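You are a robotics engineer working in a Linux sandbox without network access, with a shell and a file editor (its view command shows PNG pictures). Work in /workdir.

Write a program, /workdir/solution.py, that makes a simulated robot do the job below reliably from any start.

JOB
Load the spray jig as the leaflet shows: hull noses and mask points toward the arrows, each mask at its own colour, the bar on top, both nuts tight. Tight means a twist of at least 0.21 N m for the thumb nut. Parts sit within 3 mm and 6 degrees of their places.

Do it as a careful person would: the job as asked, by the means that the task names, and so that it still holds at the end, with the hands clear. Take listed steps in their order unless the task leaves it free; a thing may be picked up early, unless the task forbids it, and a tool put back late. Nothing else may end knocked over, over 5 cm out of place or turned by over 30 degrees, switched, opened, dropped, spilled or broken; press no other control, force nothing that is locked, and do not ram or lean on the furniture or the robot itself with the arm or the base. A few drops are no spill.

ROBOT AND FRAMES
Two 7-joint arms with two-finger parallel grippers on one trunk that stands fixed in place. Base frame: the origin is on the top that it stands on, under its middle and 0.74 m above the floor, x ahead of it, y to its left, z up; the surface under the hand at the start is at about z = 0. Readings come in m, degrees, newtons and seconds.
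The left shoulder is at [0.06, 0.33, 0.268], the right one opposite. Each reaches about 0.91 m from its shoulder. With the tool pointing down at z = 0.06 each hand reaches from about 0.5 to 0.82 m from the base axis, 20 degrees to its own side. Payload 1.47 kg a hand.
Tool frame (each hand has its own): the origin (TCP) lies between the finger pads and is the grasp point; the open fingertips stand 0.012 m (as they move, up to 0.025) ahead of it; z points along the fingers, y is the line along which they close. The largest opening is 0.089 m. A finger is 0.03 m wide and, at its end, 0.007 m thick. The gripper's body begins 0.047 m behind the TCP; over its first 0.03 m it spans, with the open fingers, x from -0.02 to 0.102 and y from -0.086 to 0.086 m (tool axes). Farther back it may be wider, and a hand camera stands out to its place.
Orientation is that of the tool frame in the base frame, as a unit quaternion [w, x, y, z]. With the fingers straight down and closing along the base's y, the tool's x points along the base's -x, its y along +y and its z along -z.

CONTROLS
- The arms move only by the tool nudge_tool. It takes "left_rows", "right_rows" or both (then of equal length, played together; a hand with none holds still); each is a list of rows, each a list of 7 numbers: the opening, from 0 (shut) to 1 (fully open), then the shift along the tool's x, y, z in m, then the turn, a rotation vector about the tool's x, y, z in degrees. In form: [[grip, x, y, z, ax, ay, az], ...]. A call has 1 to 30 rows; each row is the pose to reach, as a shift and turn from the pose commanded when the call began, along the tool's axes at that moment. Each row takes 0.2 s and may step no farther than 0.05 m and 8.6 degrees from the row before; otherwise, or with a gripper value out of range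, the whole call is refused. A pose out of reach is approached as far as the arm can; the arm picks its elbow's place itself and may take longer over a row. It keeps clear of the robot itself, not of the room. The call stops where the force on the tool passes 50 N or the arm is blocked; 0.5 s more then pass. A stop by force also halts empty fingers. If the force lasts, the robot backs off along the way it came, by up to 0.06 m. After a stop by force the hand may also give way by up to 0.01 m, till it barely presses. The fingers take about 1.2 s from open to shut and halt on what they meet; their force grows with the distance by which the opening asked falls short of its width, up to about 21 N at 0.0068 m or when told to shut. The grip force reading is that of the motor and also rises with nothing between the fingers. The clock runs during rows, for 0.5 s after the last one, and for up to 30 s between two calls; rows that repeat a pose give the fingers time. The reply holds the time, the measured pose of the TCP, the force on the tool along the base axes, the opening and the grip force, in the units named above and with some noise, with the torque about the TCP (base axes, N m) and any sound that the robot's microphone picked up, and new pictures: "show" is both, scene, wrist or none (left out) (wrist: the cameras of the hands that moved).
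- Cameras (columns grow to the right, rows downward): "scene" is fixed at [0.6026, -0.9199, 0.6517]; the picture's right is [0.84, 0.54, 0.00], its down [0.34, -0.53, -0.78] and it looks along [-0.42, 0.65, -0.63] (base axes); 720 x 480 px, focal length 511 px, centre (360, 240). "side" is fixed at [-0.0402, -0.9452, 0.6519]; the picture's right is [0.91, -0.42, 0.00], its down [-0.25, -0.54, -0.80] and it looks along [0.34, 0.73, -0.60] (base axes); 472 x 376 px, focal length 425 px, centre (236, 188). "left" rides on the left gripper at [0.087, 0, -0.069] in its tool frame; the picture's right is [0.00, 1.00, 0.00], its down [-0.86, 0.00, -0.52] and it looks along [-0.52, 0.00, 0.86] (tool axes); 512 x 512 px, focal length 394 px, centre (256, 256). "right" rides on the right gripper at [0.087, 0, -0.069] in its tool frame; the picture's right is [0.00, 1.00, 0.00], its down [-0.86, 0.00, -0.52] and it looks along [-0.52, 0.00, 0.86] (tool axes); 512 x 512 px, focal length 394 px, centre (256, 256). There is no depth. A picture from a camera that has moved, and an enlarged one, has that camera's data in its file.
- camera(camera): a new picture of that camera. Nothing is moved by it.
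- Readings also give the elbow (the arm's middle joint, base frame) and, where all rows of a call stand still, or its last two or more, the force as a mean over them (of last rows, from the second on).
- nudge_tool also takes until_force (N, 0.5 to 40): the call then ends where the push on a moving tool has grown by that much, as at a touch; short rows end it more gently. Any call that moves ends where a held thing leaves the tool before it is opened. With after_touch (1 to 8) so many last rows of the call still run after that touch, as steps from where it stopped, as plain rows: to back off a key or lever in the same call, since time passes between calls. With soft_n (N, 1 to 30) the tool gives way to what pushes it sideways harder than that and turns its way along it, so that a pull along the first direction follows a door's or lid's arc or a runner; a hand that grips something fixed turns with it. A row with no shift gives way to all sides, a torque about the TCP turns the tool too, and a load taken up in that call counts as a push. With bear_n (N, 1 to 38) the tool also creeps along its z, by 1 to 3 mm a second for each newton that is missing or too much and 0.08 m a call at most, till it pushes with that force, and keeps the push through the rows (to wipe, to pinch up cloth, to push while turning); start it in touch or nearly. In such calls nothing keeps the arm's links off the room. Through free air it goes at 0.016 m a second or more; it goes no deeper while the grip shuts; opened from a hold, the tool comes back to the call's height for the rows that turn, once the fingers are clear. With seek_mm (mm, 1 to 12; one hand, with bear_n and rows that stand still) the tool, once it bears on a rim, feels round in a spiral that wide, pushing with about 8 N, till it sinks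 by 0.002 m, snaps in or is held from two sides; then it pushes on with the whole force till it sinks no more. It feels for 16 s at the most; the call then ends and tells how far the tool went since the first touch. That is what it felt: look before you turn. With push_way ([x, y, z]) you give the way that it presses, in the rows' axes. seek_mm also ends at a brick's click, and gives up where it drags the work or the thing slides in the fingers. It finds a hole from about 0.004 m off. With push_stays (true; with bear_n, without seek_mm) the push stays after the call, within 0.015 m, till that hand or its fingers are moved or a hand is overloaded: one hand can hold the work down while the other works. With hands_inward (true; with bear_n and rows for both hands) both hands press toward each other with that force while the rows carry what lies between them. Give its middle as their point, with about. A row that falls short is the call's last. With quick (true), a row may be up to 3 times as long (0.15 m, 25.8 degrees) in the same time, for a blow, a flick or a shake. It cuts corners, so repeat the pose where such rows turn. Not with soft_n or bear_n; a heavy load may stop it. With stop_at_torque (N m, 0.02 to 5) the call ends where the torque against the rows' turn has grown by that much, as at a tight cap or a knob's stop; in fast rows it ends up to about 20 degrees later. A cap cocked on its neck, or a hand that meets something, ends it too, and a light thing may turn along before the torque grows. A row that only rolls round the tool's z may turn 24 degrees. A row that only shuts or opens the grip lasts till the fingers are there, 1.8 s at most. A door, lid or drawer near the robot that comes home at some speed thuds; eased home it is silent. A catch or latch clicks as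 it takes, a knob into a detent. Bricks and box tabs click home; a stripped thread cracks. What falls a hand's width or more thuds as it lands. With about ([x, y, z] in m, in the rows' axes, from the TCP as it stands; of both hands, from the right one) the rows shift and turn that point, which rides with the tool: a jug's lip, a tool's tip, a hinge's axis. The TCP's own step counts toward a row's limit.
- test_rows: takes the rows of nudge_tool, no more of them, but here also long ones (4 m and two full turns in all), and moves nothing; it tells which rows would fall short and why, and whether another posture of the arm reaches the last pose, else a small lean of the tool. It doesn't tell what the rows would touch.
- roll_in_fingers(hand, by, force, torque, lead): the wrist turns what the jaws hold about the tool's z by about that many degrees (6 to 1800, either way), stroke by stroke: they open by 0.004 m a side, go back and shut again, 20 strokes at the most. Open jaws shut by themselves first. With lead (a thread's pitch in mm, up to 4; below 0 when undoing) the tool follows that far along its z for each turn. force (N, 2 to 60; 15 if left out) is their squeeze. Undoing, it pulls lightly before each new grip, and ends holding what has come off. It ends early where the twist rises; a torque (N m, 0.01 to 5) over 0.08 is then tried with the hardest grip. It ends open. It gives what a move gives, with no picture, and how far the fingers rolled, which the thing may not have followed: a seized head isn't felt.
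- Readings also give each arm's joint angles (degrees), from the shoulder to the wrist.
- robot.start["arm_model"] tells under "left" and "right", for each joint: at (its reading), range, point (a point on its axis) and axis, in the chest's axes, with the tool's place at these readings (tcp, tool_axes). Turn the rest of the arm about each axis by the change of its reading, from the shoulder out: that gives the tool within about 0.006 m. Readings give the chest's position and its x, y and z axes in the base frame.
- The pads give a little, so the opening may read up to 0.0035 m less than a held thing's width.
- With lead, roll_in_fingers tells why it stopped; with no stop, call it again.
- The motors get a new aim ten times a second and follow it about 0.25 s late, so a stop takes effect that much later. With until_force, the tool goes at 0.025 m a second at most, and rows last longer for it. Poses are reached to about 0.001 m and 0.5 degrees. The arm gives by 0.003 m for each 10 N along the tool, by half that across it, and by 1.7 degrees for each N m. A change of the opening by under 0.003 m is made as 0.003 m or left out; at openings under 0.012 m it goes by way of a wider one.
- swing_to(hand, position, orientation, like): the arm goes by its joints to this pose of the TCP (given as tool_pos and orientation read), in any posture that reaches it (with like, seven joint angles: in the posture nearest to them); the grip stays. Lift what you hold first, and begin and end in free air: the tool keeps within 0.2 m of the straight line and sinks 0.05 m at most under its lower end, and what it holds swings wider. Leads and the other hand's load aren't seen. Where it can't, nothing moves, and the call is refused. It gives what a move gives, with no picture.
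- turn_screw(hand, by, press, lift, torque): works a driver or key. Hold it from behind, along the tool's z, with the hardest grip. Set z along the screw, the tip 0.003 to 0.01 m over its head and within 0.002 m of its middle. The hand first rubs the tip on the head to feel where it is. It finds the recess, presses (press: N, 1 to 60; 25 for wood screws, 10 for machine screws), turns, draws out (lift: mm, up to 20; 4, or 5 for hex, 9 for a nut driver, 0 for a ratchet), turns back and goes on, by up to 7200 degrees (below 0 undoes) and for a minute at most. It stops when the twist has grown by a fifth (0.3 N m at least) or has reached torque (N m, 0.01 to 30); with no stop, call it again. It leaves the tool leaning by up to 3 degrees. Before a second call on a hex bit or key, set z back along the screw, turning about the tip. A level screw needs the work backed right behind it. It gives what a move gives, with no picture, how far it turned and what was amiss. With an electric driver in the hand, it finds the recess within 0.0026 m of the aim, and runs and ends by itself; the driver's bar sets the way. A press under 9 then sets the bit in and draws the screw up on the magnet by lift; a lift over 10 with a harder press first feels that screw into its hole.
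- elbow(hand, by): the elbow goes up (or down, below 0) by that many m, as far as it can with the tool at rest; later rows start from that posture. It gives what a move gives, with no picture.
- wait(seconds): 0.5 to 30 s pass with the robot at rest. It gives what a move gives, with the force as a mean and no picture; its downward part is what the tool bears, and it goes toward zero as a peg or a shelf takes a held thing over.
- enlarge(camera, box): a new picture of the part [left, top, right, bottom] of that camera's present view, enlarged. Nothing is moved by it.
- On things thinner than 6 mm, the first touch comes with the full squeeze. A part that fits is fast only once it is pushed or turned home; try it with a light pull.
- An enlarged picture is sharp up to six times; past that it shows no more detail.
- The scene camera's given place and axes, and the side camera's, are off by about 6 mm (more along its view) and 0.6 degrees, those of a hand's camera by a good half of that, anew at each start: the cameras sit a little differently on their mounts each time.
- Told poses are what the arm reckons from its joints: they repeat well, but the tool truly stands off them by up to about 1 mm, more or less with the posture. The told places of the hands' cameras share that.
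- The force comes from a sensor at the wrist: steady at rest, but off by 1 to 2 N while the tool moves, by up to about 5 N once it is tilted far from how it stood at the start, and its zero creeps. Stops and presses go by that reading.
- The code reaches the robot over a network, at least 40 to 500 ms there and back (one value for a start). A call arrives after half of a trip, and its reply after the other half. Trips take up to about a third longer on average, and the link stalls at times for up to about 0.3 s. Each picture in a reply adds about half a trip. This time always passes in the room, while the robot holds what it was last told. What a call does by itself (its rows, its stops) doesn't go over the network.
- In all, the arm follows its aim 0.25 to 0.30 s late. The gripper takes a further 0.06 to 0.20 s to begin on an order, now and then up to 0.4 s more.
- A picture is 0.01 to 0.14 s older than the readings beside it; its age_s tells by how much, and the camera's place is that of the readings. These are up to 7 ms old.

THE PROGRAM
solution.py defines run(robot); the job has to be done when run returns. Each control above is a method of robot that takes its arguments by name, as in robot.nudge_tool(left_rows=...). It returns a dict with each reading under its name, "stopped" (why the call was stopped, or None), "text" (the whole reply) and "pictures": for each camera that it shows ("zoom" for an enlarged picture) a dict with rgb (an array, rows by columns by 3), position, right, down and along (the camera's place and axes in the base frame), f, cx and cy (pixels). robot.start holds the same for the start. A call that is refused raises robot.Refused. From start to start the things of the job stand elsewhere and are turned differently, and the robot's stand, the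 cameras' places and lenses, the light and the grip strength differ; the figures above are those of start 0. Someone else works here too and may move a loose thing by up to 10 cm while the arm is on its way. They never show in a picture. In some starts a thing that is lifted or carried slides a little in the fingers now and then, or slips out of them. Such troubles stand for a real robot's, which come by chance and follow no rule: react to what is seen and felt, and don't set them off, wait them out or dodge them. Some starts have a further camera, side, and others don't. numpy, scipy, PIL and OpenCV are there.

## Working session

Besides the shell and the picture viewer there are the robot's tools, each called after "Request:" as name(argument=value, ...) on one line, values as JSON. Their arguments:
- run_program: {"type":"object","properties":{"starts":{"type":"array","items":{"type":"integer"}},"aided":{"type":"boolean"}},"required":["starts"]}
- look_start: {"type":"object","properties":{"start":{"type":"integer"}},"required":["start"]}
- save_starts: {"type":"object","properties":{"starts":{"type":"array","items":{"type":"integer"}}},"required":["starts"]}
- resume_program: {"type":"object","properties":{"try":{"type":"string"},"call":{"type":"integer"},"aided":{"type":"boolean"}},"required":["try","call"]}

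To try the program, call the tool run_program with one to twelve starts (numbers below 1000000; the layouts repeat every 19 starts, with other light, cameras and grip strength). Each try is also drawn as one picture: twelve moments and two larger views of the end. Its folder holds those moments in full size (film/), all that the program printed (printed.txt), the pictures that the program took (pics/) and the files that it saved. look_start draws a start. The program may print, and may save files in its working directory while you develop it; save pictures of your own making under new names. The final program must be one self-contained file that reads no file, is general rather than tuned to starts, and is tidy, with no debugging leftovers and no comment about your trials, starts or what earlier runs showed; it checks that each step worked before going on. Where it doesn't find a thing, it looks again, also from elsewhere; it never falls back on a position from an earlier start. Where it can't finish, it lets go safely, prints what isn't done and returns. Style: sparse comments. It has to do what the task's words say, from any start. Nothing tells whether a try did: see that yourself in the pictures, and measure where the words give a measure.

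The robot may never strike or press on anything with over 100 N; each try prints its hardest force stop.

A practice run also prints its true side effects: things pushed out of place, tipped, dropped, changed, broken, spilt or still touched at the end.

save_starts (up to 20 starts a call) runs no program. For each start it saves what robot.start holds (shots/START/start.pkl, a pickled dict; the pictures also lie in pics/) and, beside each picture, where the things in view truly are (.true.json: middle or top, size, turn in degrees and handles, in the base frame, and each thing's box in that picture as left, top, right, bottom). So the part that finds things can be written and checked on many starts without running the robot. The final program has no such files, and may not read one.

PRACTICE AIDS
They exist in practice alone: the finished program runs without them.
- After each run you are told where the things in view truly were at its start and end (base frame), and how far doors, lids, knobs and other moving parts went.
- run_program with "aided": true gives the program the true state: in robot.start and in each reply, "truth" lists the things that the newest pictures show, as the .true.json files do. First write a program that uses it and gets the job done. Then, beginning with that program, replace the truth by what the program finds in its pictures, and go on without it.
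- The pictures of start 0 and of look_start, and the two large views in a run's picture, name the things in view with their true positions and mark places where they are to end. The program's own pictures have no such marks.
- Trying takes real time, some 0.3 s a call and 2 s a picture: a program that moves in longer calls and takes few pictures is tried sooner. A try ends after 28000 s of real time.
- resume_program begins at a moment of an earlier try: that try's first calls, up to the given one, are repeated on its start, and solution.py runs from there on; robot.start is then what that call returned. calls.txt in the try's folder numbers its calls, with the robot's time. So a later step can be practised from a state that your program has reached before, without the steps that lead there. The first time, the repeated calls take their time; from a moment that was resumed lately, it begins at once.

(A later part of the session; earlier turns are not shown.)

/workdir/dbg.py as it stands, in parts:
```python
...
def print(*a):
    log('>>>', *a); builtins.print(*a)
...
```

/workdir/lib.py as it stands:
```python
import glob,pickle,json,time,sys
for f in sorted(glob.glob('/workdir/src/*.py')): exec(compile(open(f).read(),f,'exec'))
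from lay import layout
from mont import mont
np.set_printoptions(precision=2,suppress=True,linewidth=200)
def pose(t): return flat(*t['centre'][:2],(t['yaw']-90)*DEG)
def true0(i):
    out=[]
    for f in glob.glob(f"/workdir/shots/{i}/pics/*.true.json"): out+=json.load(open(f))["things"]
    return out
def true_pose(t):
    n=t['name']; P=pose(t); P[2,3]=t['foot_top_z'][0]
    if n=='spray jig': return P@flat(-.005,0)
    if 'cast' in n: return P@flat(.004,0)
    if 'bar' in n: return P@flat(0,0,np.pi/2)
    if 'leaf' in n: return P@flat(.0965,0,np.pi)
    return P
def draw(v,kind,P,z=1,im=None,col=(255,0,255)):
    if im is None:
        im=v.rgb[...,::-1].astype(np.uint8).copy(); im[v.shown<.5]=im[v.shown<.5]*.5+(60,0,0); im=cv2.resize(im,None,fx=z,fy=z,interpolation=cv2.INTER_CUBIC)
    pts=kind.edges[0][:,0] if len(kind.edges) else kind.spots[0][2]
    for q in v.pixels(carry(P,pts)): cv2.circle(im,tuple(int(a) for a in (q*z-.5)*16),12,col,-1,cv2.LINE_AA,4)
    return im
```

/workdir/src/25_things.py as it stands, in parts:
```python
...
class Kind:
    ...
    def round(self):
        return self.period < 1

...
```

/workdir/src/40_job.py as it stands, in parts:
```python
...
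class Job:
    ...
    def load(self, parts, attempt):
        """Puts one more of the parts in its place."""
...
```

```bash
cd /workdir && sed -n 1,330p src/40_job.py
```

```text
# ---------------------------------------------------------------- the job

HOVER, NEAR = 0.105, 0.04
PLATE, MASK_FLOOR, BAR_FLOOR, BAR_TOP, NUT_REST = 0.014, 0.0275, 0.0565, 0.0685, 0.076
PITCH = 1.25
TWISTS, LAST_TWIST = (0.3, 0.3, 0.27, 0.25, 0.235), 0.42
PINCH = frame((0, 0, 0.018))
MEETING = (0.35, 0, 0.45)


@dataclass
class Plan:
    """A way to move a part: the postures are those over it, after the lift, and over its goal."""
    cost: float
    hand: str
    grip: np.ndarray
    goal: int
    over: np.ndarray
    lifted: np.ndarray
    arrived: np.ndarray


def hover_over(goal, part):
    return raised(goal, max(HOVER - goal[2, 3], part.handling.depth + 0.035))


def descent(goal, part, grip):
    return between(hover_over(goal, part) @ grip, goal @ grip, 0.035, first=True)


def approach(part, grip):
    """Tool frames for the first look at a part, for the last look, and for taking it."""
    low, last = part.pose @ grip, part.pose @ frame((0, 0, NEAR)) @ grip
    aside = frame(part.handling.peek * low[:3, 0] * (1, 1, 0))
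    return aside @ raised(last, HOVER - NEAR), last, low


def squeeze(opening, frames, boxes):
    """The cost of taking the hand through frames among low things."""
    shape = hand_balls(opening)
    return float(crowding(box_gap(np.stack([np.c_[carry(f, shape[:, :3]), shape[:, 3]] for f in frames]), boxes).min()))


def looking_down(x, y, z, yaws):
    return [fingers_down(x, y, z, yaw) @ inv(MOUNT) for yaw in yaws]


def distinct(plans, count):
    """The cheapest plans that differ from each other."""
    kept = []
    for plan in sorted(plans, key=lambda p: p.cost):
        unlike = (np.abs(np.r_[plan.lifted - k.lifted, plan.arrived - k.arrived]).max() > 25 * DEG for k in kept)
        if len(kept) < count and plan.cost < np.inf and all(unlike):
            kept.append(plan)
    return kept


class Job:
    def __init__(self, robot):
        self.room = Room()
        self.rig = Rig(robot, self.room)
        self.eyes = {hand: Eye() for hand in HANDS}
        self.hulls = [Part(HULL, BY_SIDES) for _ in NESTS]
        self.masks = {colour: Part(kind, BY_KNOB) for colour, kind in MASKS.items()}
        self.bar = Part(BAR, BY_MIDDLE)
        self.nuts = [Part(NUT, BY_RIM) for _ in range(2)]
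        self.parts = [self.bar, *self.masks.values(), *self.hulls, *self.nuts]
        self.jig, self.jig_lost = None, False
        self.nest_of = {}
        self.tried, self.tight = [], []
        self.held = None

    def do(self):
        views = self.persist(self.survey)
        for hand in HANDS:
            self.persist(self.calibrate, hand)
        self.room.survey(views)
        self.take_stock(views)
        for parts in (self.hulls, list(self.masks.values()), [self.bar]):
            for _ in parts:
                self.persist(self.load, parts)
        for _ in self.nuts:
            self.persist(self.tighten, self.persist(self.load, self.nuts))

    def persist(self, step, *args, attempts=16):
        for attempt in range(attempts):
            try:
                return step(*args, attempt=attempt)
            except Trouble as trouble:
                print(f"{step.__name__}: {trouble}")
                self.let_go()
        raise Trouble(f"{step.__name__} failed {attempts} times")

    def seats(self, part):
        """Where in the jig a part may go."""
        def at(parts, y):
            return [p.seat for p in parts if p.seat is not None and abs(p.seat[1, 3] - y * MM) < 0.02]

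        if part.kind is HULL:
            return [flat(0, y * MM, 0, PLATE) for y in NESTS if not at(self.hulls, y)]
        if part.kind is BAR:
            return [flat(0, 0, yaw * DEG, BAR_FLOOR) for yaw in (-90, 90)]
        if part.kind is NUT:
            return [flat(0, y * MM, yaw * DEG, NUT_REST) for y in (-STUD, STUD) if not at(self.nuts, y)
                    for yaw in (0, 90, 180, 270)]
        hull, = at(self.hulls, self.nest_of[part.kind.name])
        return [flat(0.6 * hull[0, 3], hull[1, 3], 0, MASK_FLOOR)]

    def undone(self):
        return ([f"{part.kind.name} not in place" for part in self.parts if part.seat is None]
                + ["nut not tight" for nut in self.nuts if nut.seat is not None and nut not in self.tight])

    # ------------------------------------------------------------ looking

    def look(self, hand):
        picture = self.rig.picture(hand)
        return View(self.eyes[hand], picture, self.rig.tool(hand)[:3, 3], self.rig.width(hand))

    def withdraw(self):
        for hand in sorted(HANDS, key=lambda hand: -abs(self.rig.tool(hand)[1, 3])):
            self.rig.park(hand)

    def overview(self):
        """Pictures from high above, with the jaws open and shut so as to see past them."""
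        self.withdraw()
        views = []
        for hand in HANDS:
            for opening in (FULL_OPENING, 0.0):
                self.rig.jaws(hand, opening)
                views.append(self.look(hand))
        return views

    def vantages(self):
        """Closer views over the whole table, one after the other."""
        low, high = self.room.bounds(0.0)
        for y in np.linspace(high[1] - 0.12, low[1] + 0.12, 5):
            hand = HANDS[bool(y < 0)]
            self.rig.park(other_hand(hand))
            for x in (0.18, high[0] - 0.14):
                try:
                    self.rig.jaws(hand, FULL_OPENING)
                    self.rig.reach(hand, looking_down(x, y, 0.5, np.arange(0, 360, 30) * DEG))
                except Trouble:
                    continue
                yield [self.look(hand)]

    def survey(self, attempt):
        views = self.overview()
        self.room.survey(views)
        self.find_jig(views, 0.65)
        return views

    def find_jig(self, overview, needed, turns=None):
        for views in chain([overview], self.vantages()):
            views = [view.without(self.room.screen()) for view in views]
            score, place = search(views, JIG, *self.room.bounds(), turns=turns)[0]
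            if score > needed:
                self.jig_lost = False
                return self.set_jig(place)
        raise Trouble("the jig isn't in sight")

    def set_jig(self, place):
        self.jig = flat(*place[:2, 3], yaw_of(place), place[2, 3])
        for part in self.parts:
            if part.seat is not None:
                part.pose = self.jig @ part.seat

    def take_stock(self, views, heights=(0.0,)):
        """Finds the parts whose poses aren't known."""
        views = [view.without(self.room.screen()) for view in views]
        for part in self.parts:
            if part.pose is None:
                part.pose = next(iter(self.spot(part, views, *self.room.bounds(), heights)), None)

    def outlines(self, kinds, but=None):
        return [p.outline() for p in self.parts if p is not but and p.pose is not None and p.kind in kinds]

    def ground(self, pose):
        """The height of what is under a place: the table or the jig's plate."""
        return PLATE * (box_gap(np.r_[pose[:2, 3], 0.01, 0][None, None], [box(self.jig, JIG.corners)])[0] < 0)

    def spot(self, part, views, low, high, heights):
        """Likely poses of a part, the best first; other parts that could pass for it are left out."""
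        views = [view.without(self.outlines([HULL] if part.kind is HULL else [*MASKS.values(), NUT], part))
                 for view in views]
        found = sorted((one for z in heights for one in search(views, part.kind, low, high, z, 2)), key=lambda f: -f[0])
        return [pose for score, pose in found if score > (0.86 if part.kind.round else 0.62)
                and self.room.open_at(pose[:3, 3]) and pose[2, 3] >= self.ground(pose)]

    def find(self, parts):
        """Looks for the parts over the whole table, then from elsewhere."""
        for part in self.parts:
            if part.seat is None:
                part.pose = None
        overview = self.overview()
        if self.jig_lost:
            self.find_jig(overview, 0.45, yaw_of(self.jig) + np.array([-0.7, 0.7]))
        for views in chain([overview], self.vantages()):
            self.take_stock(views)
            self.take_stock(views, (PLATE, 0.04))
            if all(part.pose is not None for part in parts):
                return

    def calibrate(self, hand, attempt):
        """Looks at the empty jig from several sides, to learn the camera's mount and the nests' colours."""
        if attempt:
            self.find_jig(self.overview(), 0.65)
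        self.rig.park(other_hand(hand))
        self.rig.jaws(hand, FULL_OPENING)
        views, places = [], []
        first = yaw_of(self.rig.tool(hand)) + attempt * 25 * DEG
        for turn, z in ((-100, 0.2), (-20, 0.14), (20, 0.21), (100, 0.16), (180, 0.19)):
            yaws = first + (turn + np.array([0, -20, 20])) * DEG
            try:
                self.rig.reach(hand, [fingers_down(*self.jig[:2, 3], z, yaw) @ flat(-0.01, 0) for yaw in yaws])
            except Trouble:
                continue
            views.append(self.look(hand))
            middle, yaw = self.jig[:2, 3], yaw_of(self.jig)
            places.append(search(views[-1:], JIG, middle - 0.022, middle + 0.022, turns=(yaw - 0.08, yaw + 0.08))[0][1])
        if len(views) < 3:
            raise Trouble(f"the {hand} hand can't get over the jig")
        self.set_jig(calibrate(views, JIG, places))
        arrows = np.stack([carry(self.jig, grid((62, 66, 70, 74), (y - 4, y, y + 4), 14.2)) for y in NESTS])
        for colour, mask in MASKS.items():
            match = np.multiply(*mosaic(views, [view.likeness(colour, 1.5) for view in views], arrows))
            self.nest_of[mask.name] = NESTS[match.mean(1).argmax()]
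        if len(set(self.nest_of.values())) < len(NESTS):
            raise Trouble("the arrows' colours are unclear")

    def see_jig(self, view):
        """Measures the jig, by the bar once that is on it."""
        if self.bar.seat is None:
            view, edges = view.without(self.outlines([HULL, BAR, NUT, *MASKS.values()])), JIG.edges
        else:
            view, edges = view.without(self.outlines([NUT])), placed(self.bar.seat, BAR.edges)
        seen = fit(view, edges, self.jig, leeway(1.2, 0.5, 0.1, 0.5), 0.0025)
        if seen.support < 0.7:
            guesses = [self.jig @ flat(x * MM, 0, yaw * DEG) for x, yaw in ((0, 0), (4, 0), (-4, 0), (0, 1), (0, -1))]
            loose = best_fit(view, edges, guesses, leeway(5, 0.5, 0.1, 3), 0.006)
            seen = loose if loose.support > seen.support + 0.08 else seen
        if seen.support < 0.45:
            self.jig_lost = True
            raise Trouble("the jig isn't where it was")
        self.set_jig(seen.pose)

    def see_stud(self, view, seat):
        guess = self.jig @ flat(*seat[:2, 3])
        seen = best_fit(view, STUD_TIP, [guess @ flat(0, y * MM) for y in (0, -4, 4)],
                        leeway(1.2, 0.2, 0.05, 0.01), 0.0025)
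        if seen.support > 0.5:
            self.set_jig(frame((seen.pose - guess)[:3, 3]) @ self.jig)

    def see_flat(self, view, part, kind):
        """Fits a kind of thing, lying flat, near where a part was last seen."""
        near = part.pose[:2, 3]
        nudges = [(0, 0, 0), (0, 0, -4), (0, 0, 4)] if not kind.round else [(0, 0, 0), *circle(2.5, 6, 0) / MM]
        guesses = [place @ flat(x * MM, y * MM, yaw * DEG)
                   for place in self.spot(part, [view], near - 0.13, near + 0.13, [self.ground(part.pose)])[:1]
                   for x, y, yaw in nudges]
        return best_fit(view, kind.edges, guesses, kind.leeway(3, 0.5, 0.3, 4))

    def see_loose(self, view, part):
        """Measures a part near where it was last seen: lying flat, or else leaning on something."""
        last, kind = part.pose, part.kind
        seen = self.see_flat(view, part, kind)
        if seen.support < 0.78:
            places = self.spot(part, [view], last[:2, 3] - 0.13, last[:2, 3] + 0.13, np.arange(6) * PLATE)[:3]
            guesses = [last] + [place @ small(np.r_[0, 0, 0, tilt, 0] * 10 * DEG) for place in places
                                for tilt in ((0, 0), (1, 0), (-1, 0), (0, 1), (0, -1))]
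            loose = best_fit(view, kind.edges, guesses, kind.leeway(4, 6, 8, 5), 0.005)
            seen = loose if loose.support > seen.support + 0.1 else seen
        if seen.support < (0.65 if kind.round else 0.5):
            part.pose = None
            raise Trouble(f"the {kind.name} isn't where it was")
        part.pose = toward(view, seen.pose, max(0, -carry(seen.pose, kind.corners)[:, 2].min()))
        turn = yaw_of(inv(part.pose) @ last)
        part.pose = part.pose @ flat(0, 0, round(turn / kind.period) * kind.period)

    def see_held(self, view, part):
        """Measures how a part sits in the fingers; it can sag and swivel between them."""
        pinch = part.grip @ PINCH
        edges, guess = placed(inv(pinch), part.kind.edges), view.tool @ PINCH
        swivel = 0.01 if part.kind.round else 3 if part.handling is BY_KNOB else 0.6
        freedom = np.r_[0.6 * MM, 0.6 * MM, 2 * MM, np.array([0.6, 2, swivel]) * DEG]
        guesses = [guess @ small((0, 0, sag * MM, 0, tilt * DEG, 0)) for sag in (0, 3, 6, -3) for tilt in (0, -4, 4)]
        seen = best_fit(view, edges, guesses, freedom, 0.003)
        if seen.support < 0.65:
            loose = best_fit(view, edges, guesses, freedom * (8, 2, 3, 3, 5, 3), 0.007)
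            seen = loose if loose.support > seen.support + 0.1 else seen
        if seen.support < 0.5:
            raise Trouble(f"the {part.kind.name} has shifted in the fingers")
        part.pose = seen.pose @ inv(pinch)
        part.grip = inv(part.pose) @ view.tool

    # ------------------------------------------------------------ planning

    def clutter(self, part):
        """Boxes round the low things that the fingers must miss when they take a part."""
        return [box(self.jig, corners) for corners in FIXTURES] + [
            box(other.pose, other.kind.corners) for other in self.parts if other is not part and other.pose is not None]

    def laden(self, hand, part, grip):
        return self.rig.space(hand, np.vstack([hand_balls(part.handling.width), part.balls(grip)]), True)

    def setbacks(self, part):
        """The plans that have failed on a part where it lies."""
        return [plan for place, plan in self.tried if np.linalg.norm((place - part.pose)[:3, 3]) < 0.02]

    def options(self, hand, part, grip, goals, over, lifted, cost):
        plans, studs = [], [box(self.jig, corners) for corners in STUDS]
        for n, goal in enumerate(goals):
            way = descent(goal, part, grip)
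            arrived, _, strain = self.laden(hand, part, grip).stands(way)
            total = (cost[:, None] + strain + 0.8 * np.abs(lifted[:, None] - arrived) @ TRAVEL
                     + squeeze(part.handling.release, way, studs))
            for i, j in zip(*np.unravel_index(np.argsort(total, None)[:60], total.shape)):
                plans.append(Plan(total[i, j], hand, grip, n, over[i], lifted[i], arrived[j]))
        return plans

    def feasible(self, part, plans, count, tries):
        for plan in distinct(plans, count):
            space = self.laden(plan.hand, part, plan.grip)
            if space.route(plan.lifted, plan.arrived, FLOOR, self.rig.rng, LEVEL, tries):
                return plan
        return None

    def plan(self, part, goals):
        """Chooses the hand, the grip and the goal for a part; what has failed before counts against a choice."""
```

```bash
cd /workdir && sed -n 331,800p src/40_job.py
```

```text
        opening, plans = part.handling.opening, []
        grips = [(cost + squeeze(opening, between(*approach(part, grip)[1:], 0.01), self.clutter(part)), grip)
                 for cost, grip in part.handling.grips]
        for cost, grip in sorted(grips, key=lambda pair: pair[0]):
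            if cost == np.inf:
                break
            plan = self.feasible(part, [plan for plan in plans if plan.cost < cost + 3], 10, 0)
            if plan:
                return plan
            first, last, low = approach(part, grip)
            way = between(first, last, 0.04, first=True) + [low, last, raised(last, HOVER - NEAR)]
            for hand in HANDS:
                over, lifted, strain = self.rig.space(hand, hand_balls(opening), True).stands(way)
                strain += cost + 0.5 * self.rig.effort(hand, over)
                for failed in self.setbacks(part):
                    if failed.hand == hand:
                        strain += 1 + 2 * (failed.grip is grip) + 3 * (np.abs(over - failed.over).max(1) < 25 * DEG)
                if len(over):
                    plans += self.options(hand, part, grip, goals, over, lifted, strain)
        return self.feasible(part, plans, 25, 0) or self.feasible(part, plans, 8, 150)

    def clearings(self, part):
        """Free places on the table, within easy reach, where a part can be put down and taken anew."""
        spots = floor_grid(np.arange(0.22, 0.52, 0.03), np.arange(-0.42, 0.45, 0.03), 0.01).reshape(-1, 3)
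        gap = box_gap(np.c_[spots, np.zeros(len(spots))][:, None], self.room.tall() + self.clutter(part))
        elsewhere = np.linalg.norm(spots - part.pose[:3, 3], axis=1) > 0.08
        usable = elsewhere & (gap > part.kind.corners[:, 0].max() + 0.03)
        spots = sorted(spots[usable], key=lambda spot: np.hypot(spot[0] - 0.4, spot[1] - 0.5 * part.pose[1, 3]))
        return [flat(x, y, yaw * DEG) for x, y, _ in spots[:9:3] for yaw in (0, 90, 180, 270)]

    # ------------------------------------------------------------ handling

    def load(self, parts, attempt):
        """Puts one more of the parts in its place."""
        parts = [part for part in parts if part.seat is None]
        if self.jig_lost or attempt % 6 == 5 or any(part.pose is None for part in parts):
            self.find(parts)
        seen = sorted((part for part in parts if part.pose is not None), key=self.urgency)
        for part in seen:
            seats = self.seats(part)
            plan = self.plan(part, [self.jig @ seat for seat in seats])
            if plan and (len(self.setbacks(part)) < 4 or not self.relay(part)):
                self.take(part, plan)
                self.convey(plan.hand, part, [self.jig @ seats[plan.goal]])
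                self.insert(plan.hand, part, seats[plan.goal])
                self.check_seat(plan.hand, part, seats[plan.goal])
                return part
            if plan or self.relay(part):
                raise Trouble(f"the {part.kind.name} had to be put down on the way")
        raise Trouble(f"the {parts[0].kind.name} " + ("is out of reach" if seen else "isn't in sight"))

    def urgency(self, part):
        """What lies on the jig goes first, then what lies closest to an arm's foot."""
        reach = min(np.linalg.norm((part.pose[:3, 3] - arm.shoulder)[:2]) for arm in self.rig.arms.values())
        return len(self.setbacks(part)) // 3, part.pose[2, 3] < 0.003, reach

    def relay(self, part):
        """Takes a part up, to be put down where it is easier to get at."""
        goals = self.clearings(part)
        plan = self.plan(part, goals)
        if plan:
            self.take(part, plan)
            self.held = (plan.hand, part, goals[plan.goal])
        return plan is not None

    def take(self, part, plan):
        rig, hand, name, planned = self.rig, plan.hand, part.kind.name, part.pose
        self.tried.append((planned, plan))
        rig.park(other_hand(hand))
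        rig.rise(hand)
        rig.jaws(hand, part.handling.opening)
        rig.travel(hand, plan.over)
        view = self.look(hand)
        if part.kind is NUT and self.see_flat(view, part, UPTURNED).support > 0.72:
            self.turn_over(part)
            raise Trouble("the nut lay upside down")
        self.see_loose(view, part)
        distance, angle = apart(planned, part.pose)
        if distance > 0.012 or angle > 12 * DEG or abs(tilt_of(part.pose) - tilt_of(planned)) > 4 * DEG:
            self.tried.pop()
            raise Trouble(f"the {name} lies otherwise than planned for")
        _, last, low = approach(part, plan.grip)
        rig.glide(hand, raised(last, HOVER - NEAR), last)
        view = self.look(hand)
        if fit(view, part.kind.edges, part.pose, leeway(0.8, 0.5, 0.3, 0.8), 0.002).support < 0.5:
            self.see_loose(view, part)
            raise Trouble(f"the {name} has been moved")
        rig.settle(hand, last)
        if rig.feel(hand, low, 5) > 2 * MM:
            raise Trouble(f"the fingers didn't get down to the {name}")
        rig.settle(hand, low, 0.8 * MM)
        if abs(rig.jaws(hand, 0.0) - part.handling.width) > 2.5 * MM:
            rig.jaws(hand, part.handling.opening)
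            raise Trouble(f"the grip on the {name} is wrong")
        part.grip, self.held = plan.grip, (hand, part, part.pose)
        rig.glide(hand, last, raised(last, HOVER - NEAR))
        self.see_held(self.look(hand), part)

    def convey(self, hand, part, goals):
        """Carries a part till it hovers over the first of the goals that can be reached, and tells which."""
        here = self.rig.joints(hand)[None]
        for goal in goals:
            plans = self.options(hand, part, part.grip, [goal], here, here, np.zeros(1))
            plan = self.feasible(part, plans, 12, 0) or self.feasible(part, plans, 6, 300)
            if plan:
                self.rig.travel(hand, plan.arrived, part.balls(part.grip))
                return goal
        raise Trouble(f"no way to carry the {part.kind.name}")

    def insert(self, hand, part, seat):
        """Aims by the pictures and lowers the part by touch, till it goes all the way down."""
        rig, how = self.rig, part.handling
        for x, y in how.trials:
            rig.glide(hand, hover_over(self.jig @ seat, part) @ part.grip)
            view = self.look(hand)
            self.see_held(view, part)
            self.see_jig(view)
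            if part.kind is NUT:
                self.see_stud(view, seat)
            goal = self.jig @ seat @ flat(x * MM, y * MM)
            above = raised(goal, how.depth + 0.01)
            rig.glide(hand, above @ part.grip)
            self.see_held(self.look(hand), part)
            rig.settle(hand, above @ part.grip, 0.4 * MM, 0.2 * DEG)
            height = rig.feel(hand, raised(goal, -0.004) @ part.grip, 5, 0.0025) - 0.004
            if how.seek and 0.002 < height < how.depth + 0.002 and self.holds(hand, part):
                height -= rig.seek(hand, how.seek)
            if not self.holds(hand, part):
                raise Trouble(f"the {part.kind.name} slipped out")
            if height < 0.003:
                part.pose, self.held = self.jig @ seat, None
                rig.jaws(hand, how.release)
                return
            print(f"the {part.kind.name} stopped {height / MM:.0f} mm above its place")
            rig.glide(hand, raised(rig.tool(hand), 0.012))
        raise Trouble(f"the {part.kind.name} doesn't go in")

    def holds(self, hand, part):
        return abs(self.rig.width(hand) - part.handling.width) < 0.004 and self.rig.gripping(hand)

    def check_seat(self, hand, part, seat):
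        self.rig.glide(hand, raised(self.rig.tool(hand), 0.085))
        view = self.look(hand)
        self.see_jig(view)
        if part.kind is NUT:
            view = view.without(self.outlines([NUT], part))
        seen = fit(view, part.kind.edges, self.jig @ seat, part.kind.leeway(1.5, 1.5, 1, 2))
        part.pose, off = seen.pose, six_of(inv(self.jig @ seat) @ seen.pose)
        if (seen.support < 0.55 or np.hypot(*off[:2]) > 2.2 * MM or off[2] > 2.5 * MM
                or np.hypot(*off[3:5]) > 3 * DEG or abs(off[5]) > 4 * DEG):
            raise Trouble(f"the {part.kind.name} doesn't sit right")
        part.seat = seat @ flat(*off[:2]) if part.kind is HULL else seat.copy()

    def let_go(self):
        """Puts down what is still held, and lifts the hands clear."""
        for _ in range(3):
            try:
                if self.held:
                    self.put_down(*self.held)
                for hand in HANDS:
                    self.rig.rise(hand)
                return
            except Trouble as trouble:
                print(f"letting go: {trouble}")

    def put_down(self, hand, part, place):
        rig = self.rig
        if not self.holds(hand, part):
            part.pose = self.held = None
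            return
        bottom = carry(rig.tool(hand) @ inv(part.grip), part.kind.corners)[:, 2].min()
        if np.linalg.norm((rig.tool(hand) @ inv(part.grip) - place)[:2, 3]) > 0.03:
            rig.glide(hand, raised(rig.tool(hand), max(0, HOVER - bottom)))
            place = self.convey(hand, part, [place, *self.clearings(part)])
        if rig.tool(hand)[2, 3] > (raised(place, 0.05) @ part.grip)[2, 3]:
            rig.glide(hand, raised(place, 0.05) @ part.grip)
        rig.feel(hand, raised(place, -0.006) @ part.grip, 4, 0.003)
        rig.jaws(hand, part.handling.opening)
        part.pose, self.held = place, None

    # ------------------------------------------------------------ the nuts

    def turn_over(self, nut):
        """Takes an upturned nut by its collar and passes it to the other hand, which gets it by the head."""
        rig, upturned, place = self.rig, Part(UPTURNED, BY_COLLAR), nut.pose
        upturned.pose, nut.pose = place, None
        plan = self.plan(upturned, [place])
        if plan is None:
            raise Trouble("the upturned nut is out of reach")
        self.take(upturned, plan)
        giver, taker = plan.hand, other_hand(plan.hand)
        offered = frame(MEETING, turn_about(0, -np.sign(rig.arms[giver].shoulder[1]) * 90 * DEG))
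        rig.reach(giver, [offered @ flat(0, 0, yaw * DEG) @ upturned.grip for yaw in (0, 90, 180, 270)])
        self.see_held(self.look(giver), upturned)
        upright = upturned.pose @ flat(0, 0, yaw_of(upturned.grip)) @ frame((0, 0, 0.015), turn_about(0, np.pi))
        grips = [grip_at(0, 31.5, yaw) for yaw in (90, 270)]
        rig.jaws(taker, BY_RIM.opening)
        rig.reach(taker, [upright @ frame((0, 0, 0.08)) @ grip for grip in grips])
        nut.grip = min(grips, key=lambda grip: apart(upright @ grip, rig.tool(taker))[1])
        rig.settle(taker, upright @ frame((0, 0, 0.02)) @ nut.grip)
        rig.feel(taker, upright @ nut.grip, 4)
        rig.jaws(taker, 0.0)
        done = self.holds(taker, nut)
        if done:
            nut.pose, self.held = upright, (taker, nut, place)
        leaving = giver if done else taker
        rig.jaws(leaving, BY_RIM.opening)
        rig.glide(leaving, rig.tool(leaving) @ frame((0, 0, -0.08)))
        rig.park(leaving)

    def rolling_stand(self, nut):
        """The hand, posture and grip that leave the most room to roll a nut."""
        plans = []
        for hand in HANDS:
            space = self.rig.space(hand, hand_balls(BY_RIM.release), True)
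            for yaw in np.arange(0, 360, 45):
                grip = grip_at(0, 27.1, yaw)
                low = frame(nut.pose[:3, 3]) @ grip
                turned = [low @ flat(0, 0, turn) for turn in np.r_[30:91:30, 60:-91:-30] * DEG]
                over, _, strain = space.stands([raised(low, 0.07), raised(low, 0.03), low, *turned])
                cost = strain + 0.5 * self.rig.effort(hand, over) + 0.5 * over[:, 6] ** 2
                for failed in self.setbacks(nut):
                    cost += (failed.hand == hand) * (1 + 3 * (np.abs(over - failed.over).max(1) < 25 * DEG))
                plans += [Plan(c, hand, grip, 0, q, q, q) for c, q in zip(cost, over)]
        if not plans:
            raise Trouble("no room to turn the nut")
        return min(plans, key=lambda plan: plan.cost)

    def see_nut(self, hand, nut):
        """Measures how high a nut stands on its stud."""
        view = self.look(hand)
        self.see_jig(view)
        guesses = [frame(self.jig[:3, :3] @ (0, y * MM, z * MM)) @ nut.pose for y in (0, -5, 5) for z in (0, -4, 4)]
        seen = best_fit(view, NUT.edges, guesses, leeway(0.7, 3, 0.3, 0.01), 0.003)
        if seen.support < 0.6:
            raise Trouble("the nut isn't seen on its stud")
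        height = seen.pose[2, 3]
        nut.seat[2, 3] = np.clip(height - self.jig[2, 3], BAR_TOP, NUT_REST + 0.002)
        self.set_jig(frame((seen.pose - nut.pose)[:3, 3] * (1, 1, 0)) @ self.jig)
        return height - self.jig[2, 3]

    def tighten(self, nut, attempt):
        rig = self.rig
        if self.jig_lost:
            self.find([])
        plan = self.rolling_stand(nut)
        hand = plan.hand
        self.tried.append((nut.pose, plan))
        rig.park(other_hand(hand))
        rig.rise(hand)
        rig.jaws(hand, BY_RIM.release)
        rig.travel(hand, plan.over)
        height = self.see_nut(hand, nut)

        def hold():
            return flat(*nut.pose[:2, 3], z=max(height, BAR_TOP)) @ plan.grip

        rig.glide(hand, raised(hold(), 0.02))
        if rig.feel(hand, hold(), 5) > 2 * MM:
            raise Trouble("the fingers didn't get down to the nut")
        twists, tight = list(TWISTS), False
        while twists and not tight:
            rig.settle(hand, hold(), 0.4 * MM)
            reply = rig.roll(hand, 540, PITCH, twists.pop(0) if height < BAR_TOP - MM else twists[0])
            height -= max(reply.get("fingers rolled", 0), 90) / 360 * PITCH * MM
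            tight = "torque asked" in (reply["stopped"] or "")
            if reply["stopped"] and not tight:
                break
            rig.turn_back(hand, hold())
        if tight:
            # A last pull, at which the fingers slip round the nut.
            rig.settle(hand, hold(), 0.4 * MM)
            rig.roll(hand, 120, PITCH, LAST_TWIST)
        rig.glide(hand, raised(rig.tool(hand), 0.07))
        nut.seat[2, 3] = max(height, BAR_TOP)
        if self.see_nut(hand, nut) > BAR_TOP + 2 * MM:
            raise Trouble("the nut hasn't gone down")
        if not tight:
            raise Trouble("the nut's twist stayed too low")
        self.tight.append(nut)


def run(robot):
    job = Job(robot)
    try:
        job.do()
    except Trouble as trouble:
        print(f"Giving up: {trouble}")
    job.let_go()
    try:
        job.withdraw()
    except Trouble as trouble:
        print(f"The hands stay just above the work: {trouble}")
    print("Not done: " + ", ".join(job.undone()) if job.undone() else "The jig is loaded and both nuts are tight.")
```

```bash
cd /workdir && cat src/20_vision.py | head -150; cat x_resume.py; cat vw.py; cat lg.sh
```

```text
# ---------------------------------------------------------------- pictures

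MOUNT = frame((0.0866, 0, -0.0692), ry(-31.1 * DEG) @ rz(90 * DEG))
ANY = (-9, 9)

# Ranges of log red/green, log blue/green and log brightness, each relative to the table top.
COLOURS = {
    "sand": ((0.01, 0.145), (-0.30, -0.075), (-1.1, 9)),
    "gold": ((-0.02, 0.38), (-9, -0.28), ANY),
    "red": ((0.42, 9), ANY, ANY),
    "green": ((-9, -0.15), ANY, ANY),
    "brown": ((0.14, 0.42), (-0.42, 0.05), ANY),
    "white": ((-0.1, 0.06), (-0.12, 0.2), (-0.55, 9)),
    "steel": ((-0.16, -0.027), (-0.03, 0.3), (-0.7, 9)),
    "paper": ((-0.06, 0.03), (0.028, 0.16), (-0.55, 9)),
    "dark": (ANY, ANY, (-9, -0.8)),
}


def blurred(image, sigma):
    return cv2.GaussianBlur(image, (0, 0), sigma)


def sample(image, pixels):
    at = (pixels.reshape(len(pixels), -1, 2) - 0.5).astype(np.float32)
    return cv2.remap(image, at[..., 0], at[..., 1], cv2.INTER_LINEAR).reshape(pixels.shape[:-1] + image.shape[2:])


class Eye:
    """A hand's camera: how far it truly sits off its told place, and its colour cast."""

    def __init__(self):
        self.error = np.eye(4)
        self.cast = None


class View:
    """One picture; shown marks the pixels that nothing is known to cover."""

    def __init__(self, eye, picture, tcp, opening):
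        axes = Rotation.from_matrix(np.array([picture["right"], picture["down"], picture["along"]]).T).as_matrix()
        self.eye, self.tool = eye, frame(tcp, axes @ MOUNT[:3, :3].T)
        self.told = self.tool @ MOUNT
        self.rgb = picture["rgb"].astype(np.float32)
        self.f, self.centre = picture["f"], np.array([picture["cx"], picture["cy"]])
        log = np.log(self.rgb + 6)
        self.tones = np.dstack([log[..., 0] - log[..., 1], log[..., 2] - log[..., 1], log.mean(2)])
        self.tones[..., 2] -= np.percentile(self.tones[..., 2], 72)
        self.shown = np.pad(np.ones(np.subtract(log.shape[:2], 6), np.float32), 3)
        self.hide_fingers(opening)
        if eye.cast is None:
            self.learn_cast()

    @property
    def camera(self):
        return self.told @ self.eye.error

    def pixels(self, points):
        local = carry(inv(self.camera), points)
        return np.clip(local[..., :2] / np.maximum(local[..., 2:], MM) * self.f + self.centre, -3e4, 3e4)

    def scale(self, point):
        """Pixels to the metre at a point."""
        return self.f / max(0.05, carry(inv(self.camera), point)[2])

    def without(self, outlines):
        """This view with what lies within the outlines left out."""
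        view = copy(self)
        view.shown = self.shown.copy()
        for points in outlines:
            corners = cv2.convexHull(self.pixels(points).astype(np.int32))
            cv2.fillConvexPoly(view.shown, corners, 0)
            cv2.polylines(view.shown, [corners], True, 0, 6)
        return view

    def hide_fingers(self, opening):
        near = np.zeros(self.shown.shape, np.uint8)
        for *at, radius in hand_balls(opening)[FINGERS]:
            at = carry(self.tool, at)
            cv2.circle(near, self.pixels(at).astype(int).tolist(), int((radius + 0.009) * self.scale(at)), 1, -1)
        red, blue, light = blurred(self.tones, 1.5).transpose(2, 0, 1)
        dark = near & (light < -0.75) & (np.abs(red) < 0.17) & (blue > -0.27)
        dark = cv2.morphologyEx(dark, cv2.MORPH_OPEN, np.ones((5, 5), np.uint8))
        _, labels = cv2.connectedComponents(dark)
        fingers = np.isin(labels, np.r_[labels[-1], labels[:, 0], labels[:, -1]]) & (dark > 0)
        self.shown[cv2.dilate(fingers.astype(np.uint8), np.ones((9, 9), np.uint8)) > 0] = 0

    def learn_cast(self):
        """Takes the camera's colour cast from the table top below it."""
        y = self.camera[1, 3]
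        pixels = self.pixels(floor_grid(np.linspace(0.15, 0.5, 40), np.linspace(y - 0.14, y + 0.14, 40), 0.0))
        tones = sample(blurred(self.tones, 1.5), pixels)[sample(self.shown, pixels) > 0.9][::3, :2]
        alike = np.linalg.norm(tones[:, None] - tones, axis=2) < 0.025
        self.eye.cast = np.median(tones[alike[alike.sum(1).argmax()]], axis=0)

    def likeness(self, colour, sigma):
        """For each pixel, from -1 where it is not of that colour to 1 where it is."""
        if colour == "rough":
            grain = np.abs(blurred(self.tones[..., 2], 0.5) - blurred(self.tones[..., 2], 2.5))
            return np.clip(blurred(grain, sigma) / 0.05, 0, 1)
        tones = blurred(self.tones, sigma) - np.r_[self.eye.cast, 0]
        low, high = np.array(COLOURS[colour]).T
        inside = np.minimum(tones - low, high - tones) / (0.02, 0.025, 0.15)
        return np.clip(inside.min(2), -1, 1).astype(np.float32)


def floor_grid(xs, ys, z):
    return np.stack([*np.meshgrid(xs, ys, indexing="ij"), np.full((len(xs), len(ys)), z)], -1)


def mosaic(views, images, points):
    """Values at points, mostly from the view that looks straightest at them, and how well they are seen."""
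    total, weights, seen = 0, 1e-20, 0
    for view, image in zip(views, images):
        pixels = view.pixels(points)
        shown = sample(view.shown, pixels)
        weight = shown * (1 + (((pixels - view.centre) / view.f) ** 2).sum(-1)) ** -16
        total, weights, seen = total + weight * sample(image, pixels), weights + weight, np.maximum(seen, shown)
    return (total / weights).astype(np.float32), seen


def table_edge(views, axis, run, band):
    """The first dark seam across the table along run, or the end of what is in sight."""
    points = floor_grid(run, band, 0.0) if axis == 0 else floor_grid(band, run, 0.0).swapaxes(0, 1)
    light, seen = mosaic(views, [view.tones[..., 2] for view in views], points)
    depth = np.minimum(light[:-12], light[12:]) - light[6:-6]
    seen = (seen[:-12] > 0.9) & (seen[12:] > 0.9)
    end = run[0]
    for at, dips, usable in zip(run[6:], depth, seen):
        if usable.sum() > 6:
            end = at
            if np.mean(dips[usable] > 0.12) > 0.5:
                break
    return end


def search(views, kind, low, high, z=0.0, count=1, turns=None):
    """The best places for a thing between the corners low and high, with scores up to 1."""
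    cell = kind.cell
    radius = max(np.hypot(*points[:, :2].T).max() for _, _, points in kind.spots)
    pad = int(radius / cell) + 2
    xs, ys = (np.arange(a - pad * cell, b + pad * cell, cell) for a, b in zip(low, high))
    middle = np.r_[xs.mean(), ys.mean(), z]
    images, maps, probes = {}, {}, []
    for colour, weight, points in kind.spots:
        if colour not in images:
            images[colour] = [v.likeness(colour, max(0.8, 0.5 * cell * v.scale(middle))) for v in views]
        for x, y, height in points:
            if (colour, height) not in maps:


# ---- resume from the pickles of an earlier run
import glob as _glob
def restore(robot, run, k):
    base = '/workdir/runs/%s/' % run
    D = [pickle.load(open(f, 'rb')) for f in sorted(_glob.glob(base + 'v*.pkl'))[:k]]
    first = pickle.load(open('/workdir/shots/0/start.pkl', 'rb'))
    class P:
        Refused = robot.Refused
        start = first
        def __getattr__(s, n): return getattr(robot, n)
    job = Job(P()); job.rig.state = robot.start
    job.rig.aim = {h: job.rig.tool(h) for h in HANDS}
    job.rig.grip = {h: 0.0 if job.rig.gripping(h) else min(1, job.rig.width(h) / FULL_OPENING) for h in HANDS}
    for d in D: job.eyes[d['hand']].error, job.eyes[d['hand']].cast = d['error'], d['cast']
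    job.room.survey([View(job.eyes[d['hand']], d['pic'], d['state'][d['hand'] + '_tool_pos'], d['state'][d['hand'] + '_width']) for d in D[:4]])
    job.jig = D[-1]['jig']
    for p, (n, pose, grip, seat) in zip(job.parts, D[-1]['parts']): p.pose, p.grip, p.seat = pose, grip, seat
    job.nest_of = {m.name: y for m, y in zip(MASKS.values(), (90, 0, -90))}
    return job
from lib import *
def load(run,k):
    d=pickle.load(open(f'runs/{run}/v{k:03d}.pkl','rb')); e=Eye(); e.error,e.cast=d['error'],d['cast']; h=d['hand']
    d['view']=View(e,d['pic'],d['state'][h+'_tool_pos'],d['state'][h+'_width']); d['truth']=d['state'].get('truth',[]); return d
def held(d):
    p=d['view'].tool[:3,3]
    return min((t for t in d['truth'] if 'jig' not in t['name']),key=lambda t:np.linalg.norm(np.array(t['centre'])-p))
if __name__=='__main__':
    for k in range(int(sys.argv[2]),int(sys.argv[3])+1):
        d=load(sys.argv[1],k); t=held(d); v=d['view']; h=d['hand']
        print(k,t['name'][-8:],'in tool',carry(inv(v.tool),t['centre'])/MM,'foot/top',np.array(t['foot_top_z'])/MM,'yaw',round(wrap(t['yaw']*DEG-yaw_of(v.tool))/DEG,1),'w',d['state'][h+'_width'],{k:x for k,x in t.items() if k not in('name','centre','yaw','foot_top_z','box','size')})
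#!/bin/bash
# lg.sh run pattern before after
grep -n -B${3:-8} -A${4:-8} -m${5:-3} -- "$2" /workdir/runs/$1/log.txt | cut -d- -f2- | cut -c1-190
```

```bash
cd /workdir && ls runs/040_start77/*.pkl | tail -12; python3 - <<'E'
import pickle,glob,numpy as np
for f in sorted(glob.glob('runs/040_start77/v0*.pkl'))[56:62]:
    d=pickle.load(open(f,'rb'))
    print(f,d['n'],d['hand'])
    for t in d['state'].get('truth',[]):
        if 'bar' in t['name'] or t['name']=='spray jig': print('   ',t['name'],t.get('centre'),t.get('yaw'),t.get('foot_top_z'))
    print('   est',[ (n,None if p is None else p[:3,3].round(4)) for n,p,g,s in d['parts'] if n=='bar'], d['jig'][:3,3].round(4))
E
grep -n "" runs/040_start84/log.txt | sed -n '115,215p' | cut -c1-200
```

```text
runs/040_start77/v059.pkl
runs/040_start77/v060.pkl
runs/040_start77/v061.pkl
runs/040_start77/v062.pkl
runs/040_start77/v063.pkl
runs/040_start77/v064.pkl
runs/040_start77/v065.pkl
runs/040_start77/v066.pkl
runs/040_start77/v067.pkl
runs/040_start77/v068.pkl
runs/040_start77/v069.pkl
runs/040_start77/v070.pkl
runs/040_start77/v057.pkl 239 right
    spray jig [0.312, 0.08, 0.041] -90.0 [0.0, 0.083]
    clamp bar [0.446, 0.08, 0.006] -92.0 [0.0, 0.012]
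   est [('bar', array([0.449, 0.08 , 0.   ]))] [ 0.3172  0.0801 -0.0006]
runs/040_start77/v058.pkl 241 right
    spray jig [0.312, 0.08, 0.041] -90.0 [0.0, 0.083]
    clamp bar [0.446, 0.08, 0.006] -92.0 [0.0, 0.012]
   est [('bar', array([4.465e-01, 8.040e-02, 4.000e-04]))] [ 0.3172  0.0801 -0.0006]
runs/040_start77/v059.pkl 250 left
   est [('bar', None)] [ 0.3172  0.0801 -0.0006]
runs/040_start77/v060.pkl 252 left
   est [('bar', None)] [ 0.3172  0.0801 -0.0006]
runs/040_start77/v061.pkl 254 right
   est [('bar', None)] [ 0.3172  0.0801 -0.0006]
runs/040_start77/v062.pkl 256 right
   est [('bar', None)] [ 0.3172  0.0801 -0.0006]
115:#226 t=400 plan bar 
116:   #226 plan -> left 3.1 grip [ 0.   0.  26.5] yaw 0 goal 0 (0.2s)
117:#226 t=400 take bar 
118:      v054 see_loose bar 0.94/1 moved [4.  0.3 0.8] [ 0.  -0.3 -0.2] err [-1.  -1.4  0.8] [  -0.4   -0.  -179.8]
119:   #234 feel -> -1.2 mm (0.0s)
120:      v056 see_held bar 0.88/12 moved [ 0.   0.2 -2.5] [-0.  -0.3  0. ] err [-0.9 -1.  -1.6] [  -0.5   -0.4 -179.8]
121:#238 t=422 convey left bar 
122:#239 t=424 insert left bar 
123:      v057 see_held bar 0.89/12 moved [ 0.   0.  -0.1] [-0.  -0.1 -0. ] err [-0.6 -0.5 -0.4] [  0.1  -0.  179.5]
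124:      v057 see_jig jig 0.81/1 moved [-0.5 -0.5  0.4] [0.  0.  0.2] err [ 0.1 -1.   0.3] [ 0.   0.  -0.1]
125:      v058 see_held bar 0.89/12 moved [ 0.  -0.   0.1] [ 0. -0.  0.] err [-1.1 -1.1  0.7] [ -0.5   0.5 180. ]
126:   #249 t=440 nudge_tool: stopped in row 17 (left hand): touch
127:   #249 feel -> 2.2 mm (0.0s)
128:      v059 see_jig jig 0.79/1 moved [0.3 0.2 0.1] [0.  0.  0.1] err [ 0.3 -0.9  0.4] [ 0.  0. -0.]
129:      v059 check_seat bar 0.91/2 moved [-0.6 -0.3 -0.8] [0. 0. 0.] err [-1.4 -0.8 -1. ] [ -0.   0. 180.]
130:#252 t=444 load  {'attempt': 0}
131:#252 t=444 plan nut 
132:   #252 plan -> left 3.8 grip [ 0.   0.  27.1] yaw 120 goal 2 (2.9s)
133:#252 t=444 take nut 
134:      v060 see_loose nut 0.94/1 moved [ 0.6 -0.   0. ] [ 0.  0. -0.] err [0.8 0.3 0. ] [   0.   -0. -164.]
135:   #263 feel -> -0.1 mm (0.0s)
136:      v062 see_held nut 0.98/1 moved [-0.2 -0.1  0.2] [ 0.5  0.3 -0. ] err [ 1.5 -0.2 -0.2] [   1.    -0.8 -163.8]
137:#267 t=472 convey left nut 
138:#268 t=473 insert left nut 
139:      v063 see_held nut 0.96/1 moved [ 0.  -0.1 -0. ] [ 0.1  0.1 -0. ] err [ 0.7 -0.1  0.7] [   0.1   -0.1 -164.2]
140:      v063 see_jig jig 0.65/6 moved [-0.1  1.3  0. ] [ 0.   0.  -0.1] err [0.2 0.4 0.4] [ 0.   0.  -0.1]
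141:      v063 see_stud jig 0.83/3 moved [ 0.8 -1.2 -0. ] [0. 0. 0.] err [ 1.  -0.8  0.4] [ 0.   0.  -0.1]
142:      v064 see_held nut 0.98/1 moved [ 0.  -0.1 -0.1] [-0.1  0.  -0. ] err [0.9 0.1 0.6] [  -0.     0.2 -164.2]
143:   #278 t=487 nudge_tool: stopped in row 9 (left hand): touch
144:   #278 feel -> 3.8 mm (0.0s)
145:      v065 see_jig jig 0.76/6 moved [ 0.6  0.9 -0. ] [ 0.   0.  -0.7] err [1.6 0.1 0.4] [ 0.   0.  -0.7]
146:      v065 check_seat nut 0.92/7 moved [-0.2 -0.2 -0.9] [ 0.1 -0.  -0.7] err [ 0.2 -0.6 -0.5] [   0.    -0.1 -164.7]
147:#281 t=491 tighten nut {'attempt': 0}
148:      v066 see_jig jig 0.98/1 moved [-2.1  0.4 -0.1] [0. 0. 1.] err [-0.6  0.5  0.2] [0.  0.  0.3]
149:      v066 see_nut nut 0.98/2 moved [ 0.2 -0.7 -0.4] [-0.1  0.   1. ] err [-0.2  0.1 -0.9] [  -0.    -0.  -163.7]
150:   #289 feel -> -0.1 mm (0.0s)
151:   #293 t=544 roll_in_fingers: fingers rolled: 540.0 | strokes: 4
152:   #293 roll -> left [  0. -25.  -0.  75.  -0. 100.   0.] right [ 69.  24.  -1. 108.   1.  49. 157.] (0.0s)
153:   #297 t=584 roll_in_fingers: fingers rolled: 540.0 | strokes: 4
154:   #297 roll -> left [  0. -25.  -0.  75.  -0. 100.   0.] right [ 68.  24.  -0. 108.   0.  48. 158.] (0.0s)
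155:   #305 t=629 roll_in_fingers: fingers rolled: 540.0 | strokes: 4
156:   #305 roll -> left [  0. -25.  -0.  75.  -0. 100.   0.] right [ 68.  24.   0. 108.   0.  49. 157.] (0.0s)
157:   #309 t=669 roll_in_fingers: fingers rolled: 540.0 | strokes: 4
158:   #309 roll -> left [  0. -25.  -0.  75.  -0. 100.   0.] right [ 68.  24.  -0. 108.   0.  48. 158.] (0.0s)
159:   #313 t=690 roll_in_fingers: fingers rolled: 10.0 | strokes: 2 | stopped: the twist at the wrist rose to the torque asked for
160:   #313 roll -> left [  0. -25.  -0.  75.  -0. 100.   0.] right [ 43.  27.  28. 108. -16.  49.   1.] (0.0s)
161:   #317 t=704 roll_in_fingers: fingers rolled: 120.0 | strokes: 2
162:   #317 roll -> left [  0. -25.  -0.  75.  -0. 100.   0.] right [ 59.  24.  10. 108.  -5.  48. 101.] (0.0s)
163:      v067 see_jig jig 0.95/1 moved [-0.6 -0.  -0.1] [0. 0. 0.] err [-0.4  0.1  0.1] [0.  0.  0.3]
164:      v067 see_nut nut 0.97/2 moved [ 0.1  0.4 -6.4] [0. 0. 0.] err [-0.1 -0.4 -0.2] [  -0.    -0.  -150.7]
165:#319 t=706 load  {'attempt': 0}
166:#319 t=706 plan nut 
167:   #319 plan -> right 3.1 grip [ 0.   0.  27.1] yaw -60 goal 2 (1.7s)
168:#319 t=706 take nut 
169:      v068 see_loose nut 0.94/1 moved [-0.7  3.   0. ] [-0. -0.  0.] err [-0.3  0.9  0. ] [-0. -0. 78.]
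170:   #326 feel -> 0.1 mm (0.0s)
171:      v070 see_held nut 0.98/1 moved [-0.   0.1 -0.2] [-0.1 -0.1 -0. ] err [ 0.   0.2 -0.6] [-0.1 -0.2 76.8]
172:#330 t=726 convey right nut 
173:#331 t=728 insert right nut 
174:      v071 see_held nut 0.98/1 moved [-0.1  0.  -0.1] [-0.1 -0.1  0. ] err [-0.9 -0.2 -0.7] [-0.2 -0.4 77.3]
175:      v071 see_jig jig 0.81/6 moved [ 2.6  1.  -0. ] [0.  0.  1.1] err [2.4 0.7 0.1] [0.  0.  1.4]
176:      v071 see_stud jig 0.88/3 moved [ 0.5 -0.4  0. ] [0. 0. 0.] err [3.  0.3 0.1] [0.  0.  1.4]
177:      v072 see_held nut 0.98/1 moved [ 0. -0. -0.] [-0.1 -0.   0. ] err [-0.5  0.2  0.4] [-0.1  0.2 77.3]
178:   #341 t=742 nudge_tool: stopped in row 8 (right hand): touch
179:   #341 feel -> 8.6 mm (0.0s)
180:   #342 t=754 nudge_tool: the right tool went since the first touch: [-0.0022, -0.0003, -0.002] | stopped in row 3 (right hand): it sank and bears again, or is held from two sides; the commanded p
181:   #342 seek -> 7.4 mm (0.0s)
182:      v073 see_jig jig 0.73/1 moved [-0.3  0.5 -0.1] [ 0.   0.  -0.1] err [ 1.7 -0.1  0.1] [0.  0.  1.3]
183:      v073 check_seat nut 0.97/2 moved [-2.4  0.1  0. ] [-0.1 -0.3 -0.1] err [-0.7  0.3  0.1] [ 0.1 -0.3 77.3]
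184:>>> load: the nut doesn't sit right
185:#345 t=758 load  {'attempt': 1}
186:#345 t=758 plan nut 
187:   #345 plan -> right 1.3 grip [ 0.   0.  27.1] yaw -120 goal 2 (0.4s)
188:#345 t=758 take nut 
189:      v074 see_loose nut 0.94/1 moved [-0.3  0.2 -0.4] [ 0.2  1.1 -0. ] err [-1.   0.1 -0.3] [-0.4  0.8 77.3]
190:   #355 feel -> 0.1 mm (0.0s)
191:      v076 see_held nut 0.89/12 moved [-0.2 -0.1 -0. ] [-1.9  1.   0. ] err [0.1 0.1 0.5] [-2.6  0.2 76.8]
192:#359 t=781 convey right nut 
193:#360 t=782 insert right nut 
194:      v077 see_held nut 0.98/1 moved [ 0. -0.  0.] [-0.2  0.  -0. ] err [-0.2  0.6 -0.2] [-0.2 -0.  75.9]
195:      v077 see_jig jig 0.71/6 moved [-2.5 -1.8  0. ] [ 0.   0.  -1.6] err [-2.7 -7.2  0.1] [0.  0.  0.7]
196:      v077 see_stud jig 0.00/3 moved [0. 0. 0.] [0. 0. 0.] err [-2.7 -7.2  0.1] [0.  0.  0.7]
197:      v078 see_held nut 0.98/1 moved [-0. -0.  0.] [0. 0. 0.] err [-0.9  0.1  0.2] [-0.1 -0.  76.4]
198:   #366 t=791 nudge_tool: stopped in row 7 (right hand): touch
199:   #366 feel -> 10.5 mm (0.0s)
200:   #367 t=808 nudge_tool: the right tool went since the first touch: [0.0032, 0.0003, -0.0005]
201:   #367 seek -> 0.5 mm (0.0s)
202:>>> the nut stopped 6 mm above its place
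203:      v079 see_held nut 1.00/1 moved [-0.1 -0.2  0.3] [-2.   1.2  0. ] err [-0.4 -0.3  0.9] [-2.5 -0.3 75.6]
204:      v079 see_jig jig 0.78/1 moved [-0.3  0.1 -0. ] [ 0.  0. -0.] err [-3.  -7.1  0.1] [0.  0.  0.7]
205:      v079 see_stud jig 0.00/3 moved [0. 0. 0.] [0. 0. 0.] err [-3.  -7.1  0.1] [0.  0.  0.7]
206:      v080 see_held nut 1.00/1 moved [-0. -0.  0.] [-0.2  0.2  0. ] err [-0.7  0.1  0.1] [-0.5 -0.5 75.6]
207:   #378 t=823 nudge_tool: stopped in row 7 (right hand): touch
208:   #378 feel -> 10.1 mm (0.0s)
209:   #379 t=840 nudge_tool: the right tool went since the first touch: [-0.0026, -0.001, -0.0005]
210:   #379 seek -> 0.0 mm (0.0s)
211:>>> the nut stopped 6 mm above its place
212:      v081 see_held nut 1.00/1 moved [-0.2 -0.3  0.2] [-2.4  1.4  0. ] err [-0.4  0.2  0.9] [-3.  -0.2 75.7]
213:      v081 see_jig jig 0.78/1 moved [-0.2 -0.5  0.1] [ 0.  0. -0.] err [-3.1 -7.6  0.1] [0.  0.  0.7]
214:      v081 see_stud jig 0.00/3 moved [0. 0. 0.] [0. 0. 0.] err [-3.1 -7.6  0.1] [0.  0.  0.7]
215:      v082 see_held nut 1.00/1 moved [-0. -0.  0.] [-0.3  0.2  0. ] err [-0.8  0.9 -0.8] [-0.6 -0.2 75.7]
```

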